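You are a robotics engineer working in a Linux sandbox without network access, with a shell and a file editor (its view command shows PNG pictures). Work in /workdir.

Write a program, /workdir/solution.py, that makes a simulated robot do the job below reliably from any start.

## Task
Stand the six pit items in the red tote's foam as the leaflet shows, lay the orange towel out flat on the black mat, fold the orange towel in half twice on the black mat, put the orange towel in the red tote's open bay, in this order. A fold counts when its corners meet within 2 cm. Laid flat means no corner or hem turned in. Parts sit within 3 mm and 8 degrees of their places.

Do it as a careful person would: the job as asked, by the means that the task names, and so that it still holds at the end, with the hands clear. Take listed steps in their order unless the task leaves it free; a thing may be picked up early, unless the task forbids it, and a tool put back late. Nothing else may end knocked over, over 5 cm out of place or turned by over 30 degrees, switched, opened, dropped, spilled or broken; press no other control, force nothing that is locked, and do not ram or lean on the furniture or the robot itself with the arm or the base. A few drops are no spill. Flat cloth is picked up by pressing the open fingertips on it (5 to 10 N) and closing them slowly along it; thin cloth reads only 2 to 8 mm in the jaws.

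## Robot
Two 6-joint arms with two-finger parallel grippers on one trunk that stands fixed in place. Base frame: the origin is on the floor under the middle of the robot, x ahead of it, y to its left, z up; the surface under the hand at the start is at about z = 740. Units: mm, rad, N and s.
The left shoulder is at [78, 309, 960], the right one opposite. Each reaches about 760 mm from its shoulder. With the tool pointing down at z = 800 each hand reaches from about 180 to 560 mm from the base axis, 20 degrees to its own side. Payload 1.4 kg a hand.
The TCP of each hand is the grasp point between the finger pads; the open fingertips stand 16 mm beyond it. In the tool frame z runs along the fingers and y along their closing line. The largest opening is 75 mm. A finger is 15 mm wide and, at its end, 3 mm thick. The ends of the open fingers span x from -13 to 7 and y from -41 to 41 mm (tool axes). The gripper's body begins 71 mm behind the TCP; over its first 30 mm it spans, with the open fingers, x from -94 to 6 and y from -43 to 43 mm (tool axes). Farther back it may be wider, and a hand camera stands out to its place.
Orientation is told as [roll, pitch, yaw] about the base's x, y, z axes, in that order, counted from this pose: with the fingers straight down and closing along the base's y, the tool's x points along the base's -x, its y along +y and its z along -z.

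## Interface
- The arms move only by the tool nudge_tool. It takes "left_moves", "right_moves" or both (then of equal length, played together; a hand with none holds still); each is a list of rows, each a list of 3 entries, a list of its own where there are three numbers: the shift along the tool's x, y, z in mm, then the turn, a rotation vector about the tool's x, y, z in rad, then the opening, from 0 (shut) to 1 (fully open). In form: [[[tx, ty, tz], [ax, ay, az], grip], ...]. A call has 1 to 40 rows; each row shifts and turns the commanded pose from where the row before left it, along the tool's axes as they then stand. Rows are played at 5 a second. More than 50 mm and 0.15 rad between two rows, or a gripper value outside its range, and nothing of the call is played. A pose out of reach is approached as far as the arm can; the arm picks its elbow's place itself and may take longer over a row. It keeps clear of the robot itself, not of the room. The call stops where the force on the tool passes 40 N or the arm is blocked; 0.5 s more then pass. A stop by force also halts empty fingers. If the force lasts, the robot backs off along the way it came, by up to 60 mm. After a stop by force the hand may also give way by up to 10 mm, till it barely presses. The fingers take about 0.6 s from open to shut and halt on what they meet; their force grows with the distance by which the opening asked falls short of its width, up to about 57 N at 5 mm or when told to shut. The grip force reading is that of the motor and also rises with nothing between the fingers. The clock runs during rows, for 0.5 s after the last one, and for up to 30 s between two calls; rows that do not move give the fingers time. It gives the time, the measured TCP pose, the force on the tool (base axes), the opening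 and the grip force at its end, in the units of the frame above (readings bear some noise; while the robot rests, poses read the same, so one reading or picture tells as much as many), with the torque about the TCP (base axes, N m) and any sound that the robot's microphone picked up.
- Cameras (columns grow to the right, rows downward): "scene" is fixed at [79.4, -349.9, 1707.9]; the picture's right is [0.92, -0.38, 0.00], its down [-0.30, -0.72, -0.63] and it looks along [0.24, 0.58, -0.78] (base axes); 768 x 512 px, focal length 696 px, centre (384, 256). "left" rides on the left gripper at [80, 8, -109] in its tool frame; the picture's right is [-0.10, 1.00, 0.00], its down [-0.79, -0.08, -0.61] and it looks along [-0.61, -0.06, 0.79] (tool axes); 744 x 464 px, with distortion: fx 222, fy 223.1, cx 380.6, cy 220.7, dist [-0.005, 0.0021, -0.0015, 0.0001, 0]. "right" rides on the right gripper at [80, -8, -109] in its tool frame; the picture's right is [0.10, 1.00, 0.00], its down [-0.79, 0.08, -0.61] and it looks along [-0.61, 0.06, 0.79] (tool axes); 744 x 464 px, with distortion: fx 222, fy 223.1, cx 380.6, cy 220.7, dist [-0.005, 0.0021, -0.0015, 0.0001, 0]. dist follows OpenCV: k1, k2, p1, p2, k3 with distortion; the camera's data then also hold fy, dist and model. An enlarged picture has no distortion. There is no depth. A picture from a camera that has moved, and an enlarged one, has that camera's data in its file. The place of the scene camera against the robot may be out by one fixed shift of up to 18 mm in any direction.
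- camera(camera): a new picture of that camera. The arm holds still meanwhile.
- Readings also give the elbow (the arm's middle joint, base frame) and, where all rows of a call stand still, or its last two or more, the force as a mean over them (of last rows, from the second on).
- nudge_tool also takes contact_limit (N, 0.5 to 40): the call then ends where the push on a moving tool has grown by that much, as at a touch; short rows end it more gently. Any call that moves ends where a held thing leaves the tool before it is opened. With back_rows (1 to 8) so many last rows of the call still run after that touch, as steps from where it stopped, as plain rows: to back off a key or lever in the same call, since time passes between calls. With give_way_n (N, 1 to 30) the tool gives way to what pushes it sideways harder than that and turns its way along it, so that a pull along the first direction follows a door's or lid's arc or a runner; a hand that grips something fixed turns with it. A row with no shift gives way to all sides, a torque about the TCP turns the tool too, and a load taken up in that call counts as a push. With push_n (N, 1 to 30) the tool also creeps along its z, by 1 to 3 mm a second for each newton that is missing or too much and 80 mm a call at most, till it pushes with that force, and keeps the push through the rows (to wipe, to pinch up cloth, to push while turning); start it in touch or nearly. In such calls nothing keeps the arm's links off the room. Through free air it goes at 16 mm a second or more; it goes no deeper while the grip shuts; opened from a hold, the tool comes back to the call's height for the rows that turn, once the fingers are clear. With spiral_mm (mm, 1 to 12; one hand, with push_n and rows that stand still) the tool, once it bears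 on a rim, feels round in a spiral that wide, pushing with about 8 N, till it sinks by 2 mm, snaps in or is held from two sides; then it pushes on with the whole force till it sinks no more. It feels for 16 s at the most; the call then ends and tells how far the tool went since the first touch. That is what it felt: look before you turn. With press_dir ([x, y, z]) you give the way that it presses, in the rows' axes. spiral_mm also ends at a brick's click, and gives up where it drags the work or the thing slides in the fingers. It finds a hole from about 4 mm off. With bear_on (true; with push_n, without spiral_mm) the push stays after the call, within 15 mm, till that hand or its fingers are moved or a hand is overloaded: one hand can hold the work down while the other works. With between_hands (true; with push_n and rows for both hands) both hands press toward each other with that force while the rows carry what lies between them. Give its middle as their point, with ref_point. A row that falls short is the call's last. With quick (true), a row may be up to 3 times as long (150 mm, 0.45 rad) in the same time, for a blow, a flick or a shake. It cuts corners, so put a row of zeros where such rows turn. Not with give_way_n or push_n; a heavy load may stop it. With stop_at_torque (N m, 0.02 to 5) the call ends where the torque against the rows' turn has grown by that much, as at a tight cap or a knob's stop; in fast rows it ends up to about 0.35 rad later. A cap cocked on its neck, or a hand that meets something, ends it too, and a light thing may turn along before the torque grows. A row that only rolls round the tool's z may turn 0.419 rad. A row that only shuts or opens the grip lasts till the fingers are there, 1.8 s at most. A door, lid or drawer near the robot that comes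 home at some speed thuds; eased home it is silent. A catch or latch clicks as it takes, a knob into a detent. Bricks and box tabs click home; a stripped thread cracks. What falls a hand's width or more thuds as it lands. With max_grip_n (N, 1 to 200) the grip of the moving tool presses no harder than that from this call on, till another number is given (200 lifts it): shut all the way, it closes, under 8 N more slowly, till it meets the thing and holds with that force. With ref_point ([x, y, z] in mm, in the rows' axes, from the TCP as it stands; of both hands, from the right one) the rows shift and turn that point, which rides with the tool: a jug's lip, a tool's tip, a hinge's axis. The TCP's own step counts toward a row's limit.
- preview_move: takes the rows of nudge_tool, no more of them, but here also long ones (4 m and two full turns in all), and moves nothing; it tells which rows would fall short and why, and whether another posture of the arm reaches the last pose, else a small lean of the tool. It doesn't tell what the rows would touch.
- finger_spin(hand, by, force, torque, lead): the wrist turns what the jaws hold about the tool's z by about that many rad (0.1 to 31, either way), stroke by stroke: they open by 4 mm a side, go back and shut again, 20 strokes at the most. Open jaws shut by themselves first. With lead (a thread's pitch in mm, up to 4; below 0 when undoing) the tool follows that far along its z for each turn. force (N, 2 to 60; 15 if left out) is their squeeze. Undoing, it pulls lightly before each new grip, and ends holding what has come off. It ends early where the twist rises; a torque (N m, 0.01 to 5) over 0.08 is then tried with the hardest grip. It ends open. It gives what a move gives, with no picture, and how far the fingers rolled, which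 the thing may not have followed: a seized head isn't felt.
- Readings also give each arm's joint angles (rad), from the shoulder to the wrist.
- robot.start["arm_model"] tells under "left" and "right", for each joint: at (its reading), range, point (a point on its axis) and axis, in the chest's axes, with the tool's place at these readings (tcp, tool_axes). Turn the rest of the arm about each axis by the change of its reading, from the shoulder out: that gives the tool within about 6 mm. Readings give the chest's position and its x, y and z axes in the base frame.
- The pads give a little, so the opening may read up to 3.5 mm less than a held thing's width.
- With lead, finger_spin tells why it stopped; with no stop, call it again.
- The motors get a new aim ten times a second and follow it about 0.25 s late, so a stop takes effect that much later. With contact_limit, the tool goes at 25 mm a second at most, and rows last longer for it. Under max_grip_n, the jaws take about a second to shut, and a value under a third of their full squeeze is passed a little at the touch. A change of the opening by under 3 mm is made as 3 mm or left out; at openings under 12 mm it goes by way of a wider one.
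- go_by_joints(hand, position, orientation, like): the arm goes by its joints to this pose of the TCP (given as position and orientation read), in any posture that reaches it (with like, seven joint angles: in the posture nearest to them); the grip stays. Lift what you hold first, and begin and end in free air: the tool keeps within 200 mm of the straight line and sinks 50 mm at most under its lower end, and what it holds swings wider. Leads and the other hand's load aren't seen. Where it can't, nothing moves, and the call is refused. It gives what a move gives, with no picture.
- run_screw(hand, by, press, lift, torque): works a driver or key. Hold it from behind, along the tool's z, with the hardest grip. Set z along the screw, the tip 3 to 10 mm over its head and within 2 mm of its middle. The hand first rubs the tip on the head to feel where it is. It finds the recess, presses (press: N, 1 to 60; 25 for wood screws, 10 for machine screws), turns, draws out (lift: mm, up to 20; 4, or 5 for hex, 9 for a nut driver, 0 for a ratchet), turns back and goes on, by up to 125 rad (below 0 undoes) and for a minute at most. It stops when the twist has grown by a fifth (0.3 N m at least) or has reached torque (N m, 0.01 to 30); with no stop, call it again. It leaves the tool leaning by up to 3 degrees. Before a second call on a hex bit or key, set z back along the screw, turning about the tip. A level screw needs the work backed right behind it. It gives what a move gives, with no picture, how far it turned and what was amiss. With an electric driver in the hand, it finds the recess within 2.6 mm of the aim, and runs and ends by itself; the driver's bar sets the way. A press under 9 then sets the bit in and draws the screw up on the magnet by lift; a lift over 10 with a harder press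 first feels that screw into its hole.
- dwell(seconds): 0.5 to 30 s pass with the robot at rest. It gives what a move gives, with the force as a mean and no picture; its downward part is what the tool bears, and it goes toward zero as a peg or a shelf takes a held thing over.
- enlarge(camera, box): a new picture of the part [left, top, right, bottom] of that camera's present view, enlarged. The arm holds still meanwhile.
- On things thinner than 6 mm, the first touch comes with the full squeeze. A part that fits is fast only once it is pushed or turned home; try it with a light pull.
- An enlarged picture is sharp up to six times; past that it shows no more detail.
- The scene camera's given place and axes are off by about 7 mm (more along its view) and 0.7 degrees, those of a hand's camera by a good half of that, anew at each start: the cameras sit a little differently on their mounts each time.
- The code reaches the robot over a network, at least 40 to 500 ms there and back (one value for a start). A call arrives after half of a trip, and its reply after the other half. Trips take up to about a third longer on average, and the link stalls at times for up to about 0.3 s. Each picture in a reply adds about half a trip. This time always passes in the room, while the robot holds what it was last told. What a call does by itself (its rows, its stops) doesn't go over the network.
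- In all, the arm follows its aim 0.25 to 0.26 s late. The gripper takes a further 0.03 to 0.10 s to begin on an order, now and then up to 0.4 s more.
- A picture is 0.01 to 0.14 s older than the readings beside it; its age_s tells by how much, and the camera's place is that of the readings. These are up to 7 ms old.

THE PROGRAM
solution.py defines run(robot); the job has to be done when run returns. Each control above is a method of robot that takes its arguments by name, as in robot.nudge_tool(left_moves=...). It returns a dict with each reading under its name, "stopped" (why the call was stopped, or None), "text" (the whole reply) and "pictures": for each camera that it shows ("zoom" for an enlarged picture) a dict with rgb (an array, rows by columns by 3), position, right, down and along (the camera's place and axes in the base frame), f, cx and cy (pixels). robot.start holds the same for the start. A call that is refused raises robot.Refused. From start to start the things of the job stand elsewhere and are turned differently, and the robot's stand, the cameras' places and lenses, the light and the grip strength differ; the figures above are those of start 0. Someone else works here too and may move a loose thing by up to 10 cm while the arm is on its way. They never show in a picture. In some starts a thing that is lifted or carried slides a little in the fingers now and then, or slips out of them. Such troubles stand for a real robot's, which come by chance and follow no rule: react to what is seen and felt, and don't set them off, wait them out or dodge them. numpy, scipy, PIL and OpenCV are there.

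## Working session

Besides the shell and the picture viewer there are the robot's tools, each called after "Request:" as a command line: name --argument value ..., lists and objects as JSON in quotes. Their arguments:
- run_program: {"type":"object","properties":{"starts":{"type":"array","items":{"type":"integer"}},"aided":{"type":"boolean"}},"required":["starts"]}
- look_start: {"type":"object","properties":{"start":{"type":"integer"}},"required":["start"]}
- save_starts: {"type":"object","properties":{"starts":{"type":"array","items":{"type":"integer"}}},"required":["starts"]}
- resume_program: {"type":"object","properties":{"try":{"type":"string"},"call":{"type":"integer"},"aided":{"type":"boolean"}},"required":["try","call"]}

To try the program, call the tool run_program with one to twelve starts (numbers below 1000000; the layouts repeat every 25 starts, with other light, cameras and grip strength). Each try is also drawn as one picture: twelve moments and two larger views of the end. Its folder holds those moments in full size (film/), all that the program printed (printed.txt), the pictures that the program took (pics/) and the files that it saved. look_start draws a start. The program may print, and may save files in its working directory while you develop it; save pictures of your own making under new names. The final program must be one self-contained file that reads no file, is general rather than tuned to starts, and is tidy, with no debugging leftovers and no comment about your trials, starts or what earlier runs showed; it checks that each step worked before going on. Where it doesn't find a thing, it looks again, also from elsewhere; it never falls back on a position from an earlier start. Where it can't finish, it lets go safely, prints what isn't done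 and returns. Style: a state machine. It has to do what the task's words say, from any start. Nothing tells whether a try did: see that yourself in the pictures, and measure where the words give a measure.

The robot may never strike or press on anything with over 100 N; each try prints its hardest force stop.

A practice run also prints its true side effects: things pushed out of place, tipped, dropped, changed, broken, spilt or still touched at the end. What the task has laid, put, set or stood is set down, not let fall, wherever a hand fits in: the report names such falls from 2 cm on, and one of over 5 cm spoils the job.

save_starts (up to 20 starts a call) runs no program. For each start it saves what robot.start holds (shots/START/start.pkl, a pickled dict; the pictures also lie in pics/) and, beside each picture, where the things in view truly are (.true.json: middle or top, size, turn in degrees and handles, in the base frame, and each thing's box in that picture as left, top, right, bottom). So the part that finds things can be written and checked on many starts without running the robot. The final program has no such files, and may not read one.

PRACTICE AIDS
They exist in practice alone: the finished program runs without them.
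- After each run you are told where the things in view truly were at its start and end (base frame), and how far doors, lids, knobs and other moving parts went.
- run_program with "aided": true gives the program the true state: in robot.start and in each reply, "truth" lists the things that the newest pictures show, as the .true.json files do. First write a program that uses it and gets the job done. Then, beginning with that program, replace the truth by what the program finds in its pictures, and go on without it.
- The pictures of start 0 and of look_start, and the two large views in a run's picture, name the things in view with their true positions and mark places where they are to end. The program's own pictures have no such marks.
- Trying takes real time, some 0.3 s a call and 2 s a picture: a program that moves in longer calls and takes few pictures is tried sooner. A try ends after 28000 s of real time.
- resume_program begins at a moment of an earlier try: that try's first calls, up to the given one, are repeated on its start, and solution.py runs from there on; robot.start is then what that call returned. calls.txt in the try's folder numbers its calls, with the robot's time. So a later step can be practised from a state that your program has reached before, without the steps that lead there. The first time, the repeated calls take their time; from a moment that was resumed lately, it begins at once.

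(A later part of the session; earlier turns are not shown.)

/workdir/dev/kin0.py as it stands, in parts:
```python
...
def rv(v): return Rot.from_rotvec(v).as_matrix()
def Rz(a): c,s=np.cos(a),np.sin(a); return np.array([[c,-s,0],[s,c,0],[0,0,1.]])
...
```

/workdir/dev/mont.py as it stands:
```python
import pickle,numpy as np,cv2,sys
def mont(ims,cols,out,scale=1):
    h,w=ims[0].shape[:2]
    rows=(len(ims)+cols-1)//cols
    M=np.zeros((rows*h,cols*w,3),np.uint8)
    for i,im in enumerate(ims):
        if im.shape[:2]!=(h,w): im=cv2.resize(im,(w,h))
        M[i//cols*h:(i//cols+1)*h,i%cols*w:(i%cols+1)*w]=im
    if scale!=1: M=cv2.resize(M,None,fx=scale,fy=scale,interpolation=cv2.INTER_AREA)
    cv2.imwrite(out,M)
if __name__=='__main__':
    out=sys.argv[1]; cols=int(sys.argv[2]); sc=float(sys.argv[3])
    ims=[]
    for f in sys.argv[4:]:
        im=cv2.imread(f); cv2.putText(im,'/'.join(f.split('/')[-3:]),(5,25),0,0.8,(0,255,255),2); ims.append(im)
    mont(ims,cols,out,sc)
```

View /workdir/pics/a.png

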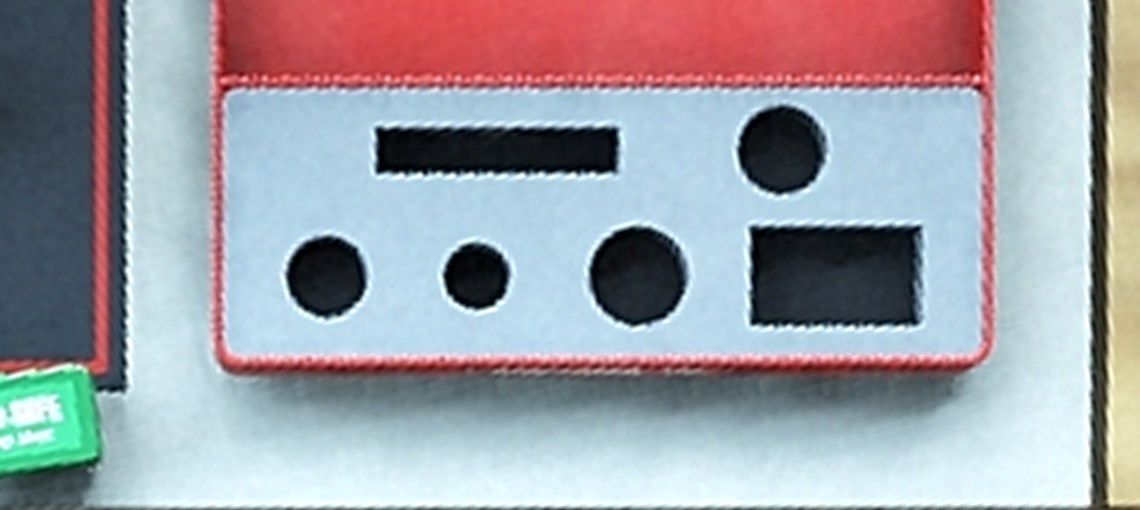

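```bash
cd /workdir; cat > dev/trk0.py <<'E'
import pickle,numpy as np,cv2
from scipy.optimize import least_squares
from scipy.ndimage import gaussian_filter1d
from kin0 import *
def logR(R): return Rot.from_matrix(R).as_rotvec()
class Pic:
    def __init__(s,d):
        s.rgb=d['rgb']; s.f=np.array([d['f'],d.get('fy',d['f'])]); s.c0=np.array([d['cx'],d['cy']]); s.dist=d.get('dist',np.zeros(5))
        s.R=np.c_[d['right'],d['down'],d['along']]; u,_,v=np.linalg.svd(s.R); s.R=u@v; s.c=np.array(d['position'],float)
        im=s.rgb.astype(np.float32); s.gray=im.mean(2); s.red=im[...,0]-im[...,1]
        s.hand=s.rgb.shape[1]==744
    def project(s,P,R=None,c=None):
        Q=(P-(s.c if c is None else c))@(s.R if R is None else R); z=np.maximum(Q[...,2],1e-3); x=np.clip(Q[...,0]/z,-3,3); y=np.clip(Q[...,1]/z,-3,3)
        k1,k2,p1,p2,k3=s.dist; r=x*x+y*y; k=1+r*(k1+r*k2)
        return np.stack([x*k+2*p1*x*y+p2*(r+2*x*x),y*k+p1*(r+2*y*y)+2*p2*x*y],-1)*s.f+s.c0+OFF
OFF=0.0
G=dict(zf=766.,zb=746.,gap=1.,fx0=-147.,fx1=-57.,fy=127.,ox=150.,oy=130.,lx=157.,ly=222.,tx=-10.,ty=-390.,ta=0.,
  h0x=-120.,h0y=92.,h1x=-120.,h1y=42.,h2x=-120.,h2y=-12.,h3x=-120.,h3y=-78.,h4x=-78.,h4y=35.,h5x=-78.,h5y=-60.,zr=768.,zi=767.,gapb=1.)
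SZ=[(26,),(21,),(32,),(32,56),(14,80),(28,)]
def rect(x0,x1,y0,y1,z,n,m):
    P=[];N=[]
    for x,sg in((x0,-1),(x1,1)):
        for y in np.linspace(y0+m,y1-m,n[1]): P.append([x,y,z]);N.append([sg,0,0])
    for y,sg in((y0,-1),(y1,1)):
        for x in np.linspace(x0+m,x1-m,n[0]): P.append([x,y,z]);N.append([0,sg,0])
    return np.array(P),np.array(N,float)
def model(G,mat=(435,160,0)):
    out=[]
    out.append((*rect(-G['lx'],G['lx'],-G['ly'],G['ly'],742.1,(30,40),8),0))
    T=[]
    T.append((*rect(-G['ox'],G['ox'],-G['oy'],G['oy'],G['zr'],(24,20),14),1))
    T.append((*rect(G['fx0'],G['fx1'],-G['fy'],G['fy'],G['zi'],(10,24),10),2))
    for i,s in enumerate(SZ):
        x,y=G[f'h{i}x'],G[f'h{i}y']
        for z,g,k in((G['zf'],G['gap'],3),(G['zb'],G['gapb'],4)):
            if len(s)==1:
                a=np.arange(20)*np.pi/10; N=np.c_[np.cos(a),np.sin(a),a*0]; T.append(([x,y,z]+N*(s[0]/2+g),N,k))
            else: T.append((*rect(x-s[0]/2-g,x+s[0]/2+g,y-s[1]/2-g,y+s[1]/2+g,z,(s[0]//5,s[1]//6),4),k))
    for P,N,k in T: out.append((P@Rz(G['ta']/100).T+[G['tx'],G['ty'],0],N,k))
    P=np.vstack([o[0] for o in out]);N=np.vstack([o[1] for o in out]);K=np.concatenate([[o[2]]*len(o[0]) for o in out])
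    return P@Rz(mat[2]).T+[mat[0],mat[1],0],N@Rz(mat[2]).T,K
def hidden(pic,uv):
    x,y=((uv-pic.c0)/pic.f*222).T
    return pic.hand&(y>-40)&(abs(x)<np.minimum(85+(y+40)*1.1,205))&((abs(x)>38)|(y>60))
def measure(pic,P,N,K,rng):
    uv=pic.project(P); T=np.c_[-N[:,1],N[:,0],N[:,2]]
    t=pic.project(P+T)-uv; t/=np.linalg.norm(t,axis=1)[:,None]+1e-9
    n=np.c_[t[:,1],-t[:,0]]; sc=np.sum((pic.project(P+N)-uv)*n,1); n*=np.sign(sc)[:,None]; sc=abs(sc)
    h,w=pic.gray.shape
    ok=(uv[:,0]>4)&(uv[:,0]<w-5)&(uv[:,1]>4)&(uv[:,1]<h-5)&~hidden(pic,uv)&(((P-pic.c)@pic.R[:,2])>20)
    v=pic.c-P; face=np.sum(v*N,1)/v[:,2]
    ok&=(K!=1)|(face<0); ok&=(K!=3)|(face>0.02); ok&=(K!=4)|((face*20*sc<-3)&(np.hypot(v[:,0],v[:,1])/v[:,2]<.55))
    s=np.arange(-rng-8,rng+8.01,.5)
    X=uv[:,None,None]+s[None,:,None,None]*n[:,None,None]+np.array([-2,-1,0,1,2])[None,None,:,None]*t[:,None,None]
    X=X.reshape(len(P),-1,2).astype(np.float32)
    pr=cv2.remap(pic.red,X,None,cv2.INTER_LINEAR,borderMode=cv2.BORDER_REPLICATE).reshape(len(P),-1,5).mean(2)
    pg=cv2.remap(pic.gray,X,None,cv2.INTER_LINEAR,borderMode=cv2.BORDER_REPLICATE).reshape(len(P),-1,5).mean(2)
    resp=gaussian_filter1d(np.where((K>=3)[:,None],pg,pr),2,order=1)*5*np.where(K==1,-1,1)[:,None]
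    sg=np.clip(np.round(sc*4),2,12)
    for g in np.unique(sg[(K==0)&ok]):
        m=(K==0)&(sg==g); resp[m]=-gaussian_filter1d(pr[m],g,order=2)*g*g*2.5
    resp=resp[:,15:-15]; s=s[15:-15]
    j=np.argmax(resp*(1-.3*(s/rng)**2),1); ok&=(j>0)&(j<len(s)-1); j=np.clip(j,1,len(s)-2); i=np.arange(len(P))
    for _ in range(2):
        j=np.clip(j+(resp[i,j+1]>resp[i,j]).astype(int)-(resp[i,j-1]>resp[i,j]),1,len(s)-2)
    a,b,c=resp[i,j-1],resp[i,j],resp[i,j+1]; vis=ok.copy()
    ok&=(b>10)&(b>=a)&(b>=c)
    off=s[j]+.25*(a-c)/np.minimum(a-2*b+c,-1e-6)
    return np.where(ok)[0],(uv+off[:,None]*n)[ok],n[ok],vis.sum()
def fitpose(pic,P,idx,uv,n,scale,prior=(.1,20)):
    R0,c0=pic.R,pic.c
    def res(x): return np.r_[np.sum((pic.project(P[idx],rv(x[:3]/300)@R0,c0+x[3:])-uv)*n,1),x[:3]/300/prior[0]*scale,x[3:]/prior[1]*scale]
    r=least_squares(res,np.zeros(6),loss='cauchy',f_scale=scale,diff_step=None); x=r.x
    pic.R,pic.c=rv(x[:3]/300)@R0,c0+x[3:]; return r.fun[:-6]
def track(pic,M,coarse=True):
    z=pic.f[0]/222 if pic.hand else 1
    for rng,sc in ([(35*z,8*z),(25*z,5*z),(15*z,3*z)] if coarse else [])+[(8*z,2*z),(5*z,z),(4,.6),(3,.4)]:
        P,N,K=M
        idx,uv,n,nv=measure(pic,*M,rng)
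        if rng>10*z:
            m=K[idx]<3; idx,uv,n=idx[m],uv[m],n[m]
        if len(idx)<10: return None
        r=fitpose(pic,M[0],idx,uv,n,sc,(.1,5) if rng>10*z else (.1,20))
    return idx,uv,n,r,nv
def draw(pic,M,t,s=2):
    im=cv2.resize(pic.rgb[...,::-1],None,fx=s,fy=s)
    for u in pic.project(M[0]): cv2.circle(im,tuple(np.int32((u+.5)*s)),1,(255,255,0),-1)
    if t:
        for u,r in zip(t[1],t[3]): cv2.circle(im,tuple(np.int32((u+.5)*s)),2,(0,255,0) if abs(r)<.7 else (0,255,255),-1)
    return im
if __name__=='__main__':
    M=model(G); out=[]
    for run in('005_start1','005_start26'):
        L=pickle.load(open(f'runs/{run}/log.pkl','rb'))
        for i,(name,k,r,st,_) in enumerate(L):
            if name in('camera','enlarge'):
                pic=Pic(list(r['pictures'].values())[0]); R0,c0=pic.R,pic.c; pic.R0,pic.c00=R0,c0
                if name=='enlarge': pic.R,pic.c=last.R,last.c
                t=track(pic,M,name=='camera'); last=pic
                if t is None: print(run,i,'none'); continue
                good=(abs(t[3])<.7).sum()
                print(run,i,k['camera'],t[4],len(t[0]),good,'med %.2f'%np.median(abs(t[3])),(pic.c-c0).round(1),np.degrees(logR(pic.R@R0.T)).round(1))
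                if good>.55*t[4] and good>100: out.append((run,i,k['camera'],pic,t,st))
    pickle.dump(out,open('dev/trk.pkl','wb'))
E
cd /workdir; time PYTHONPATH=dev python3 dev/trk0.py | awk 'NR%3==1'
```

```text
Traceback (most recent call last):
  File "/workdir/dev/trk0.py", line 1, in <module>
    import pickle,numpy as np,cv2
ModuleNotFoundError: No module named 'cv2'

real	0m0.095s
user	0m0.136s
sys	0m0.014s
```

```bash
cd /workdir; echo $PYTHONPATH; time python3 dev/trk0.py | awk 'NR%3==1'
```

```text
005_start1 24 right 131 129 97 med 0.19 [3.7 2.7 2.2] [-1.3  1.6  1.1]
005_start1 28 right 209 183 123 med 0.41 [6.8 4.4 2. ] [-1.3  1.8  1.5]
005_start1 34 right 119 118 101 med 0.29 [ 1.4 -0.3 -6.2] [-1.9  1.3  0.8]
005_start1 40 right 134 133 118 med 0.13 [2.2 1.6 0.1] [-1.6  1.9  0.2]
005_start1 46 right 67 64 64 med 0.03 [ 7.5 -3.3 -5.9] [-1.3  1.9  0.6]
005_start1 52 right 172 171 135 med 0.19 [ 2.4  2.2 -8.3] [-2.1  1.2  0.5]
005_start1 58 right 242 239 204 med 0.28 [ 2.7  2.2 -1.2] [-1.1  1.5  0.4]
005_start1 64 right 167 160 120 med 0.24 [ 4.7  4.5 -4.5] [-1.3  2.   0.9]
005_start1 70 right 259 242 224 med 0.09 [1.8 2.  0.7] [-1.   1.8  0.9]
005_start1 76 right 146 145 126 med 0.17 [ 3.3  2.8 -1.1] [-0.2  2.1  1.3]
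005_start1 82 left 140 139 134 med 0.14 [-0.6  2.2 -2.7] [-0.1 -1.7 -1. ]
005_start1 88 left 80 78 78 med 0.02 [-7.2 -1.3 -0.8] [ 1.  -0.4 -1.1]
005_start1 94 left 216 212 206 med 0.09 [-7.   3.1 -1.3] [ 0.6 -1.4 -1.3]
005_start1 100 left 109 106 104 med 0.05 [0.9 2.5 1.8] [-0.  -1.2 -1. ]
005_start1 106 left 265 257 243 med 0.13 [-8.2  2.8 -5.5] [ 0.7 -1.8 -0.9]
005_start1 112 left 274 269 248 med 0.11 [-6.3  4.9 -2.3] [ 0.7 -1.5 -1.2]
005_start1 118 left 97 94 92 med 0.03 [-8.5  1.2 -2.9] [ 1.2 -1.1 -0.7]
005_start1 124 left 228 227 204 med 0.22 [-6.1  4.3 -0.4] [ 0.4 -1.6 -1.1]
005_start26 25 none
005_start26 30 right 155 149 135 med 0.18 [ 3.6 -3.8 -7.1] [-1.7  1.4  0.4]
005_start26 36 right 123 122 90 med 0.30 [ 3.6 -3.4 -8.2] [-1.8  1.2  0.4]
005_start26 42 right 17 17 17 med 0.04 [-0.3  0.1 -0.2] [-1.2  1.1  0.5]
005_start26 48 right 283 258 231 med 0.20 [ 6.3 -2.9 -0.8] [-2.   1.1  0.6]
005_start26 54 right 209 206 143 med 0.29 [  5.6   4.  -10.1] [-2.   1.7  0.5]
005_start26 60 right 69 64 61 med 0.11 [ 7.7 -0.2 -6.9] [-1.   1.7  0.1]
005_start26 66 right 250 227 201 med 0.18 [ 6.9 -3.   0.4] [-1.8  1.1  0.4]
005_start26 72 right 260 254 223 med 0.20 [ 5.2 -0.4 -1. ] [-0.6  1.7  0.8]
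005_start26 78 scene 334 334 304 med 0.13 [-9.   1.9  9.1] [ 0.1 -0.7  0.7]
005_start26 84 left 230 230 187 med 0.15 [-6.2  2.  -2.4] [ 0.7 -1.8 -1.5]
005_start26 90 left 109 106 102 med 0.05 [-6.7  2.4 -0.1] [ 1.  -0.5 -1.4]
005_start26 96 left 153 153 130 med 0.16 [-8.   3.2 -3. ] [ 0.2 -2.  -1.1]
005_start26 102 left 240 228 206 med 0.11 [-6.8  3.6 -2.4] [ 0.6 -1.2 -1.6]
005_start26 108 left 86 84 84 med 0.04 [-2.9  2.2  0.4] [ 0.6 -1.2 -1.5]
005_start26 114 left 74 71 68 med 0.05 [-9.2  0.2 -2.3] [ 0.6 -0.8 -1.8]
005_start26 120 left 179 177 173 med 0.08 [-8.3  0.4 -2.3] [ 1.  -1.5 -1.5]
005_start26 126 left 165 164 142 med 0.12 [-8.3  1.   0.2] [ 0.8 -1.5 -1.3]
real	0m11.225s
user	0m11.132s
sys	0m1.400s
```

```bash
cd /workdir; cat > dev/bundle0.py <<'E'
import trk0
from trk0 import *
D=pickle.load(open('dev/trk.pkl','rb')); print(len(D))
keys=[k for k in G if k not in('ly',)]
for it in range(4):
    M=model(G); dM=[]
    for k in keys: g=dict(G); g[k]+=.01; dM.append(model(g)[0])
    n=len(keys)+2; H=np.eye(n)*1e-2; b=np.zeros(n); allr=[];allk=[]
    for run,i,cam,pic,t,st in D:
        idx,uv,nn,r,nv=track(pic,M,False)
        f=lambda P,R=None,c=None: np.sum((pic.project(P[idx],R,c)-uv)*nn,1)
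        r=f(M[0]); A=np.array([(f(P)-r)/.01 for P in dM]+[nn[:,0],nn[:,1]]).T
        B=np.array([(f(M[0],rv(e*1e-5)@pic.R)-r)/1e-5 for e in np.eye(3)]+[(f(M[0],None,pic.c+e*.01)-r)/.01 for e in np.eye(3)]).T
        w=np.sqrt(1/(1+(r/.4)**2)); A*=w[:,None];B*=w[:,None]
        Ap=A-B@np.linalg.lstsq(B,A,rcond=None)[0]; H+=Ap.T@Ap; b+=Ap.T@(r*w); allr.append(r);allk.append(M[2][idx])
    x=-np.linalg.solve(H,b)
    for k,v in zip(keys,x): G[k]+=v
    trk0.OFF=trk0.OFF+x[-2:]
    r=np.concatenate(allr);k=np.concatenate(allk)
    print([(j,int((k==j).sum()),round(float(np.median(r[k==j])),2),round(float(np.median(abs(r[k==j]))),2)) for j in range(5)])
print({k:round(float(v),2) for k,v in G.items()},trk0.OFF)
pickle.dump((G,D),open('dev/trk2.pkl','wb'))
z=[d for d in D if d[3].f[0]>300 and d[2]!='scene'][-1]
cv2.imwrite('pics/a.png',draw(z[3],M,track(z[3],M,False),2))
E
python3 dev/bundle0.py
```

```text
71
[(0, 3994, 0.03, 0.07), (1, 2796, 0.01, 0.15), (2, 3278, 0.16, 0.22), (3, 3023, 0.23, 0.24), (4, 539, -2.3, 2.3)]
[(0, 3993, 0.01, 0.05), (1, 2798, -0.0, 0.13), (2, 3282, 0.06, 0.14), (3, 3028, 0.04, 0.11), (4, 753, -1.15, 1.15)]
[(0, 3995, 0.0, 0.04), (1, 2801, -0.01, 0.13), (2, 3285, 0.04, 0.13), (3, 3028, 0.02, 0.11), (4, 799, -0.31, 0.35)]
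[(0, 3994, 0.0, 0.04), (1, 2801, -0.01, 0.13), (2, 3286, 0.04, 0.13), (3, 3027, 0.01, 0.11), (4, 820, -0.18, 0.3)]
{'zf': 766.07, 'zb': 754.04, 'gap': 0.47, 'fx0': -146.93, 'fx1': -57.03, 'fy': 126.71, 'ox': 150.14, 'oy': 130.0, 'lx': 157.15, 'ly': 222.0, 'tx': -10.2, 'ty': -390.91, 'ta': 0.01, 'h0x': -120.04, 'h0y': 92.06, 'h1x': -120.02, 'h1y': 42.0, 'h2x': -120.02, 'h2y': -12.04, 'h3x': -120.09, 'h3y': -78.02, 'h4x': -78.04, 'h4y': 35.02, 'h5x': -78.17, 'h5y': -59.96, 'zr': 767.96, 'zi': 766.79, 'gapb': 1.06} [-0.21985383 -0.2064478 ]
```

View /workdir/pics/a.png

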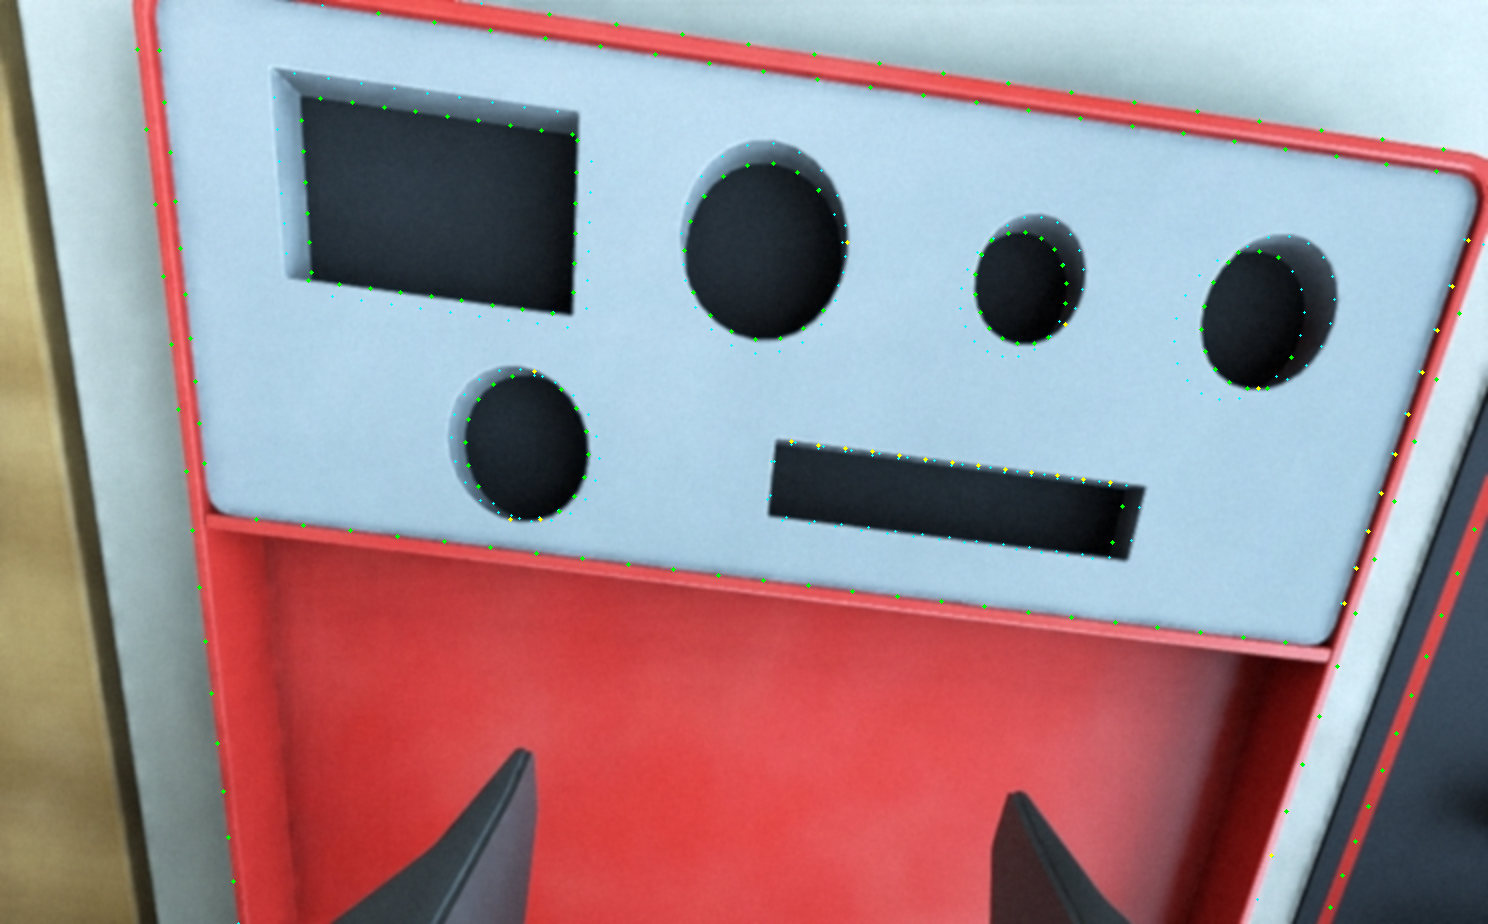

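```bash
cd /workdir; cat > dev/errm.py <<'E'
import trk0
from trk0 import *
trk0.OFF=-.5
G2,D=pickle.load(open('dev/trk2.pkl','rb')); M=model(G2)
def chain(hand,q):
    s=SIDE[hand]; P=[];A=[]
    R=Rz(-s*q[0]); p=np.array([60,300.*s,960]); P.append(p);A.append(-s*R[:,2]); p=p+R@[20,0,0]; P.append(p);A.append(R[:,1])
    R=R@Ry(q[1]); p=p+R@[0,0,264]; P.append(p);A.append(R[:,1])
    R=R@Ry(q[2]); p=p+R@[-60,0,245]; P.append(p);A.append(R[:,1])
    R=R@Ry(q[3]); p=p+R@[0,0,74.]; P.append(p);A.append(-s*R[:,0])
    R=R@Rx(-s*(q[4]-np.pi/2))@Rz(-s*q[5]); P.append(p);A.append(-s*R[:,2]); p=p+R@[44.,0,166.3]
    return np.array(P),np.array(A),p,R
def grav(hand,q):
    P,A,p,R=chain(hand,q)
    ms=[(1,1.47,(P[1]+P[2])/2),(2,.98,(P[2]+P[3])/2),(3,.47,(P[3]+P[4])/2),(4,.4,P[4]+R@[0,0,10]),(5,.6,P[4]+R@[10,0,80])]
    return np.array([sum(A[j]@np.cross(c-P[j],[0,0,-9.81*m])/1000 for k,m,c in ms if k>=j) for j in range(6)])
def mount(h):
    s=SIDE[h]; R=np.array([[-.0972*s,.9953,0],[-.787,-.0769*s,-.6122],[-.6093,-.0595*s,.7907]]).T; u,_,v=np.linalg.svd(R)
    return np.array([80.1,7.8*s,-109.4]),u@v
for run in('005_start1','005_start26'):
  for h in SIDE:
    obs=[]
    for r_,i,cam,pic,t,st in D:
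        if r_!=run or cam!=h: continue
        idx,uv,nn,r,nv=track(pic,M,False)
        if len(idx)<150: continue
        q=np.delete(st[h+'_joint angles'],2); obs.append((q,grav(h,q),pic.c,pic.R))
    mp,mR=mount(h)
    for mode in range(3):
        def res(x):
            o=[]
            for q,g,c,Rc in obs:
                p,R=fk(h,q+x[:6]+(mode>0)*x[12:18]*g*.1+(mode>1)*x[18:24]*np.tanh(g/.1))
                o+=list(p+R@(mp+x[6:9]*100)-c)+list(logR(R@mR@rv(x[9:12]*.15)@Rc.T)*300)
            return np.r_[o,x/.03*.5]
        s=least_squares(res,np.zeros(24)); e=s.fun[:-24].reshape(-1,6); x=s.x
        print(run,h,len(obs),mode,'rms mm',e[:,:3].std(0).round(2),'deg',np.degrees(e[:,3:].std(0)/300).round(2))
    print('   off',np.degrees(x[:6]).round(2),'mount',(x[6:9]*100).round(1),np.degrees(x[9:12]*.15).round(2),'\n   comp',np.degrees(x[12:18]*.1).round(2),'play',np.degrees(x[18:]).round(2))
E
python3 dev/errm.py
```

```text
005_start1 left 9 0 rms mm [0.63 0.78 0.5 ] deg [0.21 0.11 0.12]
005_start1 left 9 1 rms mm [0.47 0.78 0.6 ] deg [0.17 0.1  0.12]
005_start1 left 9 2 rms mm [0.45 0.8  0.59] deg [0.15 0.09 0.14]
   off [ 0.49 -0.41  0.07 -0.33  0.63 -1.03] mount [ 4.7  1.5 -2.4] [-0.51  0.13  0.11] 
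   comp [ 0.    0.06  0.12  0.07 -0.02  0.  ] play [-0.   -0.41  0.07 -0.4   0.23  0.07]
005_start1 right 15 0 rms mm [1.54 1.5  0.99] deg [0.11 0.13 0.17]
005_start1 right 15 1 rms mm [1.1  1.41 0.83] deg [0.11 0.1  0.17]
005_start1 right 15 2 rms mm [1.08 1.42 0.81] deg [0.11 0.1  0.16]
   off [ 0.25  0.22 -2.55  2.78  0.86 -0.9 ] mount [-3.4  1.1  6.5] [ 0.25 -0.   -0.05] 
   comp [ 0.    0.01  0.72  0.06 -0.05 -0.  ] play [ 0.    0.22 -2.55 -0.11  0.09 -0.39]
005_start26 left 10 0 rms mm [0.72 0.86 0.66] deg [0.23 0.1  0.17]
005_start26 left 10 1 rms mm [0.53 0.86 0.62] deg [0.19 0.11 0.17]
005_start26 left 10 2 rms mm [0.53 0.89 0.62] deg [0.17 0.1  0.17]
   off [ 0.52 -0.47 -0.27 -0.33  0.64 -1.32] mount [ 5.  -1.8 -1.1] [-0.01  0.01  0.09] 
   comp [-0.    0.06  0.21  0.07 -0.02  0.  ] play [ 0.   -0.47 -0.27 -0.15  0.18  0.26]
005_start26 right 16 0 rms mm [1.72 1.58 1.54] deg [0.1  0.14 0.16]
005_start26 right 16 1 rms mm [1.19 1.55 1.18] deg [0.1  0.16 0.16]
005_start26 right 16 2 rms mm [1.18 1.56 1.14] deg [0.09 0.16 0.15]
   off [ 0.12  0.39 -2.92  2.45  0.71 -0.9 ] mount [-4.  -0.8  6.5] [ 0.11 -0.13 -0.11] 
   comp [ 0.    0.01  0.89 -0.11 -0.06 -0.  ] play [-0.    0.39 -2.92 -0.23  0.11 -0.37]
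```

```bash
cd /workdir; cat > dev/fing.py <<'E'
import trk0,json
from trk0 import *
trk0.OFF=-.5
def load(f):
    d=json.load(open(f+'.json')); d['rgb']=cv2.imread(f+'.png')[...,::-1].copy(); return Pic(d)
def mount(h):
    s=SIDE[h]; R=np.array([[-.0972*s,.9953,0],[-.787,-.0769*s,-.6122],[-.6093,-.0595*s,.7907]]).T; u,_,v=np.linalg.svd(R)
    return np.array([80.1,7.8*s,-109.4]),u@v
V=np.array([[0,1,0],[-.7907,0,-.6122],[-.6122,0,.7907]]).T
def rectify(pic,h,F,W,y0,y1):
    X,Y=np.meshgrid(np.arange(-W,W),np.arange(y0,y1)); d=np.stack([X/F,Y/F,X*0+1],-1)@V.T
    uv=pic.project(d,mount(h)[1],np.zeros(3)).astype(np.float32)
    return cv2.remap(pic.rgb,uv,None,cv2.INTER_CUBIC)
if __name__=='__main__':
    F=2000;W=1000;y0=-400
    a=rectify(load('runs/005_start1/pics/030_zoom'),'right',F,W,y0,600); b=rectify(load('runs/004_start1/pics/017_zoom'),'right',F,W,y0,600)
    def edges(im,y):
        r=im[y].astype(float)[:,0]; r=gaussian_filter1d(r,1.5); t=125; s=np.where((r[:-1]>t)!=(r[1:]>t))[0]; return s+(t-r[s])/(r[s+1]-r[s])-W
    for y in list(range(100,200,6))+list(range(200,620,25)):
        ea=[e for e in edges(a,y) if abs(e)<930]; eb=[e for e in edges(b,y) if abs(e)<400]
        if len(ea)==4 and len(eb)==2:
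            zo=75*F/((ea[3]-ea[0])-(eb[1]-eb[0])); zi=75*F/(ea[2]-ea[1])
            po=V@np.array([(ea[3]+ea[0])/2,y+y0,F])/F*zo+mount('right')[0]; pi=V@np.array([(ea[2]+ea[1])/2,y+y0,F])/F*zi+mount('right')[0]
            print(y,'outer',po.round(1),'half',round((eb[1]-eb[0])/2/F*zo,2),'yc',round((eb[1]+eb[0])/2/F*zo-7.8,1),'inner',pi.round(1))
        else: print(y,len(ea),len(eb))
    F=600
    a=rectify(load('runs/004_start1/pics/012_right'),'right',F,520,-120,660); b=rectify(load('runs/004_start1/pics/016_right'),'right',F,420,-120,660)
    cv2.imwrite('pics/a.png',np.hstack([a,b])[...,::-1])
E
python3 dev/fing.py
```

```text
100 0 0
106 0 0
112 0 0
118 0 0
124 0 0
130 0 0
136 0 0
142 0 0
148 2 4
154 outer [ 9.7 -1.8  9.1] half 1.55 yc -1.7 inner [ 8.1 -1.1 11.7]
160 outer [ 9.5 -1.7  8.5] half 1.81 yc -1.7 inner [ 6.4 -1.4 13.7]
166 outer [ 9.5 -1.7  7.8] half 1.98 yc -1.7 inner [ 5.9 -1.5 13.7]
172 outer [ 9.5 -1.7  7. ] half 2.13 yc -1.6 inner [ 5.4 -1.5 13.7]
178 outer [ 9.5 -1.7  6.2] half 2.26 yc -1.6 inner [ 4.9 -1.5 13.8]
184 outer [ 9.5 -1.7  5.4] half 2.4 yc -1.7 inner [ 4.4 -1.5 13.8]
190 outer [ 9.5 -1.7  4.7] half 2.54 yc -1.6 inner [ 3.9 -1.5 13.8]
196 outer [ 9.4 -1.7  4. ] half 2.68 yc -1.7 inner [ 3.4 -1.5 13.7]
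200 outer [ 9.5 -1.7  3.4] half 2.76 yc -1.7 inner [ 3.  -1.5 13.7]
225 outer [ 9.5 -1.7  0.4] half 3.32 yc -1.6 inner [ 0.9 -1.5 13.7]
250 outer [ 9.5 -1.7 -2.5] half 3.85 yc -1.7 inner [-1.3 -1.5 13.8]
275 outer [ 9.5 -1.7 -5.4] half 4.36 yc -1.6 inner [-3.3 -1.5 13.5]
300 outer [ 9.5 -1.7 -8.2] half 4.84 yc -1.6 inner [-4.8 -1.5 12.4]
325 outer [  9.5  -1.7 -10.8] half 5.33 yc -1.6 inner [-6.1 -1.5 11. ]
350 outer [  9.5  -1.7 -13.3] half 5.79 yc -1.6 inner [-7.3 -1.5  9.6]
375 outer [  9.7  -1.7 -16. ] half 6.26 yc -1.6 inner [-8.6 -1.5  8.2]
400 outer [  9.8  -1.8 -18.6] half 7.05 yc -1.6 inner [-9.8 -1.5  6.8]
425 outer [  9.8  -1.8 -20.9] half 8.02 yc -1.6 inner [-11.1  -1.5   5.5]
450 5 2
475 outer [ -3.2 -18.1  -9.7] half 11.75 yc -0.5 inner [-214.6 -143.7  243.1]
500 4 0
525 4 0
550 4 0
575 4 23
600 2 3
```

View /workdir/pics/a.png

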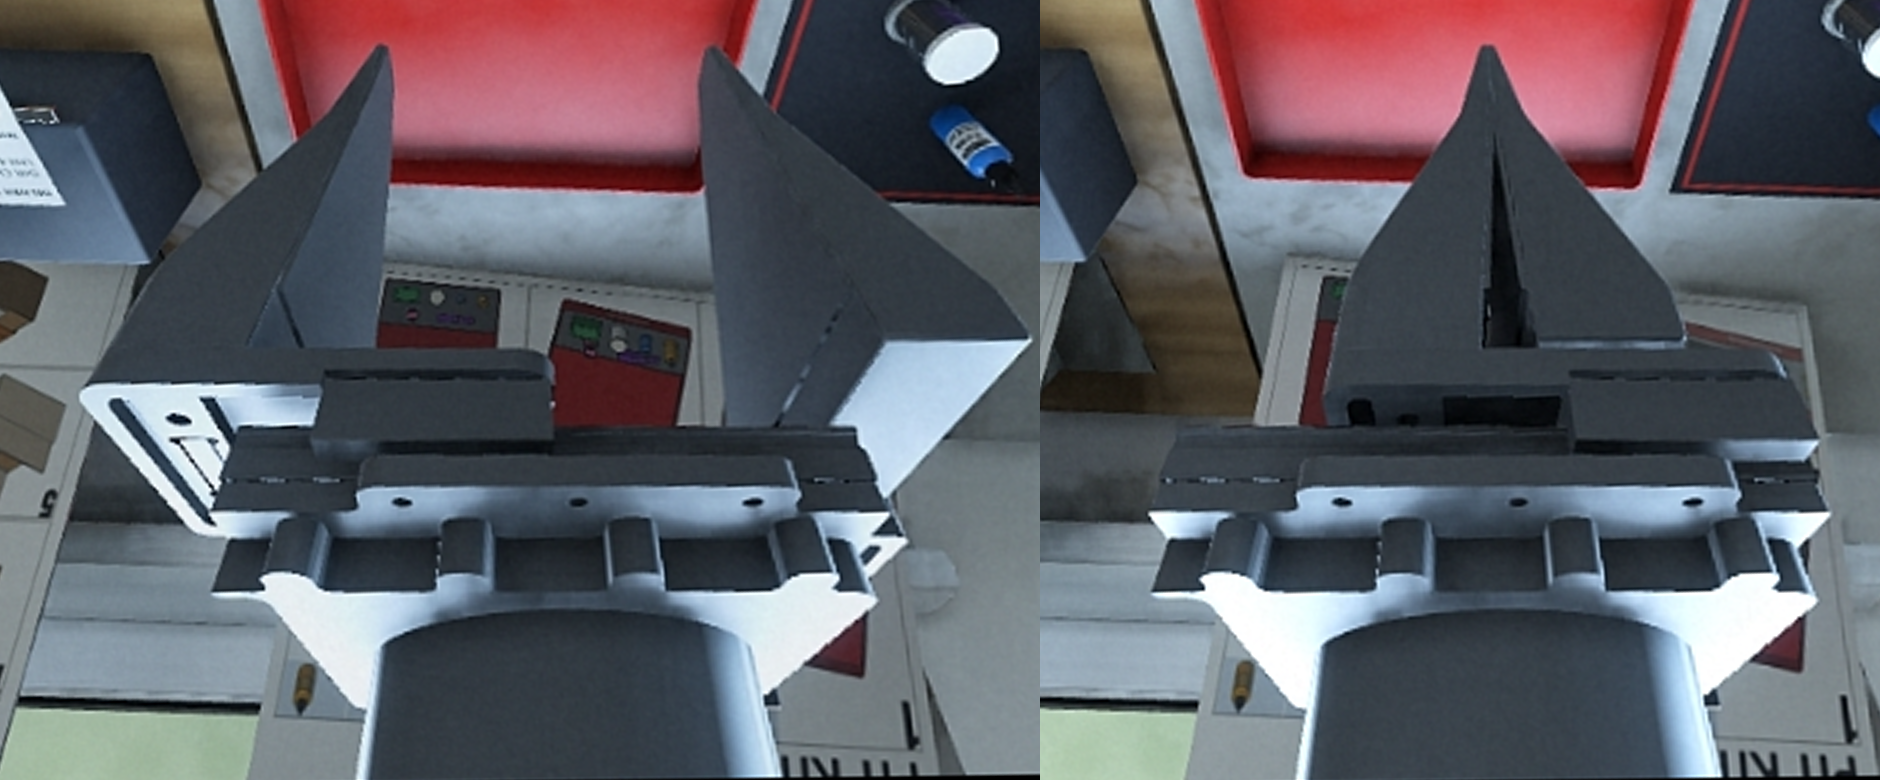

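```bash
cd /workdir; cat > dev/room.py <<'E'
import trk0,json
from trk0 import *
trk0.OFF=-.5
G2,D=pickle.load(open('dev/trk2.pkl','rb'))
def sc(s,mat):
    p=Pic(pickle.load(open(f'shots/{s}/start.pkl','rb'))['pictures']['scene']); M=model(G2,mat)
    R0,c0=p.R,p.c
    for rng,k in((20,5),(10,2),(5,1),(3,.5)):
        idx,uv,n,nv=measure(p,*M,rng); m=M[2][idx]<3; fitpose(p,M[0],idx[m],uv[m],n[m],k,(.02,3))
    return p
def ray(p,u): d=p.R@np.r_[(np.array(u)+.5-p.c0)/p.f,1]; return d/np.linalg.norm(d)
def onz(p,u,z): d=ray(p,u); return p.c+d*(z-p.c[2])/d[2]
a=sc(0,(385,410,0)); b=sc(1,(435,160,0))
for z in(880,890,900): print(z,onz(a,(215,305),z).round(),onz(a,(107,267),z).round(),onz(a,(257,222),z).round())
print('table',(onz(a,(520,62),740)-[385,410,0]).round(),(onz(a,(228,137),740)-[385,410,0]).round(),(onz(b,(418,123),740)-[435,160,0]).round())
for z in(840,860,880,900): print(z,(onz(a,(462,36),z)-[385,410,0]).round(),(onz(b,(352,84),z)-[435,160,0]).round())
ims=[]
def box(im,p,lo,hi,off,col):
    import itertools
    C=np.array(list(itertools.product(*zip(lo,hi))),float)+off
    for i in range(8):
        for k in(1,2,4):
            if i&k: cv2.line(im,tuple(np.int32(p.project(C[i]))),tuple(np.int32(p.project(C[i-k]))),col,1)
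for s,m in((19,(385,410,0)),(24,(435,160,0)),(18,(535,160,0)),(4,(385,410,0))):
    p=sc(s,m); im=p.rgb[...,::-1].copy()
    box(im,p,(-110,-400,800),(140,400,893),np.zeros(3),(0,255,0))
    box(im,p,(-700,330,860),(290,450,900),np.array(m),(0,0,255))
    box(im,p,(-200,-550,700),(500,370,740),np.array(m),(0,255,255))
    ims.append(im)
from mont import mont; mont(ims,2,'pics/m1.jpg')
E
python3 dev/room.py; grep -ho '{"name": "[a-z ]*\(window\|leaflet\)[^}]*}' shots/*/pics/*.true.json | sort | uniq -c | cut -c1-220
```

```text
880 [ 58. 278. 880.] [-76. 413. 880.] [161. 410. 880.]
890 [ 58. 271. 890.] [-75. 404. 890.] [160. 401. 890.]
900 [ 58. 263. 900.] [-73. 395. 900.] [158. 392. 900.]
table [488. 362. 740.] [-197.  383.  740.] [498. 359. 740.]
840 [338. 377. 840.] [360. 414. 840.]
860 [323. 351. 860.] [333. 365. 860.]
880 [308. 325. 880.] [305. 315. 880.]
900 [293. 298. 900.] [278. 266. 900.]
      1 {"name": "pit kit leaflet", "centre": [559.0, -622.0, 873.0], "size": [420.0, 193.0, 265.0], "yaw": -144.0, "tilt": 0, "foot_top_z": [740.0, 1005.0], "box": [-19, 123, 319, 437]}
      1 {"name": "pit kit leaflet", "centre": [559.0, -622.0, 873.0], "size": [420.0, 193.0, 265.0], "yaw": -144.0, "tilt": 0, "foot_top_z": [740.0, 1005.0], "box": [-19, 231, 136, 432]}
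      1 {"name": "pit kit leaflet", "centre": [559.0, -622.0, 873.0], "size": [420.0, 193.0, 265.0], "yaw": -144.0, "tilt": 0, "foot_top_z": [740.0, 1005.0], "box": [253, 0, 480, 137]}
      1 {"name": "pit kit leaflet", "centre": [575.0, -389.0, 873.0], "size": [420.0, 193.0, 265.0], "yaw": -131.0, "tilt": 0, "foot_top_z": [740.0, 1005.0], "box": [-15, 145, 370, 399]}
      1 {"name": "pit kit leaflet", "centre": [575.0, -389.0, 873.0], "size": [420.0, 193.0, 265.0], "yaw": -131.0, "tilt": 0, "foot_top_z": [740.0, 1005.0], "box": [-19, 155, 368, 431]}
      1 {"name": "pit kit leaflet", "centre": [575.0, -389.0, 873.0], "size": [420.0, 193.0, 265.0], "yaw": -131.0, "tilt": 0, "foot_top_z": [740.0, 1005.0], "box": [-19, 182, 263, 435]}
      1 {"name": "pit kit leaflet", "centre": [575.0, -389.0, 873.0], "size": [420.0, 193.0, 265.0], "yaw": -131.0, "tilt": 0, "foot_top_z": [740.0, 1005.0], "box": [-20, 195, 254, 443]}
      1 {"name": "pit kit leaflet", "centre": [575.0, -389.0, 873.0], "size": [420.0, 193.0, 265.0], "yaw": -131.0, "tilt": 0, "foot_top_z": [740.0, 1005.0], "box": [124, 3, 320, 247]}
      1 {"name": "pit kit leaflet", "centre": [575.0, -389.0, 873.0], "size": [420.0, 193.0, 265.0], "yaw": -131.0, "tilt": 0, "foot_top_z": [740.0, 1005.0], "box": [126, 0, 325, 251]}
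      1 {"name": "pit kit leaflet", "centre": [677.0, 166.0, 873.0], "size": [420.0, 193.0, 265.0], "yaw": -87.0, "tilt": 0, "foot_top_z": [740.0, 1005.0], "box": [193, 233, 405, 413]}
      1 {"name": "pit kit leaflet", "centre": [677.0, 166.0, 873.0], "size": [420.0, 193.0, 265.0], "yaw": -87.0, "tilt": 0, "foot_top_z": [740.0, 1005.0], "box": [312, 256, 511, 413]}
      1 {"name": "pit kit leaflet", "centre": [677.0, 166.0, 873.0], "size": [420.0, 193.0, 265.0], "yaw": -87.0, "tilt": 0, "foot_top_z": [740.0, 1005.0], "box": [342, 24, 523, 182]}
      1 {"name": "second window handle", "centre": [194.0, 579.0, 1277.0], "handles": [[194.0, 571.0, 1238.0]], "moves": "turns", "axis": [0.0, -1.0, 0.0], "pivot": [194.0, 613.0, 1318.0], "now": 0.0, "shut_open": [0.0, 
      1 {"name": "second window handle", "centre": [194.0, 579.0, 1277.0], "handles": [[194.0, 571.0, 1238.0]], "moves": "turns", "axis": [0.0, -1.0, 0.0], "pivot": [194.0, 613.0, 1318.0], "now": 0.0, "shut_open": [0.0, 
      4 {"name": "second window handle", "centre": [194.0, 579.0, 1277.0], "handles": [[194.0, 571.0, 1238.0]], "moves": "turns", "axis": [0.0, -1.0, 0.0], "pivot": [194.0, 613.0, 1318.0], "now": 0.0, "shut_open": [0.0, 
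      1 {"name": "second window handle", "centre": [617.0, 202.0, 1277.0], "handles": [[612.0, 196.0, 1238.0]], "moves": "turns", "axis": [-0.71, -0.71, 0.0], "pivot": [641.0, 226.0, 1318.0], "now": 0.0, "shut_open": [0.
      2 {"name": "second window handle", "centre": [617.0, 202.0, 1277.0], "handles": [[612.0, 196.0, 1238.0]], "moves": "turns", "axis": [-0.71, -0.71, 0.0], "pivot": [641.0, 226.0, 1318.0], "now": 0.0, "shut_open": [0.
```

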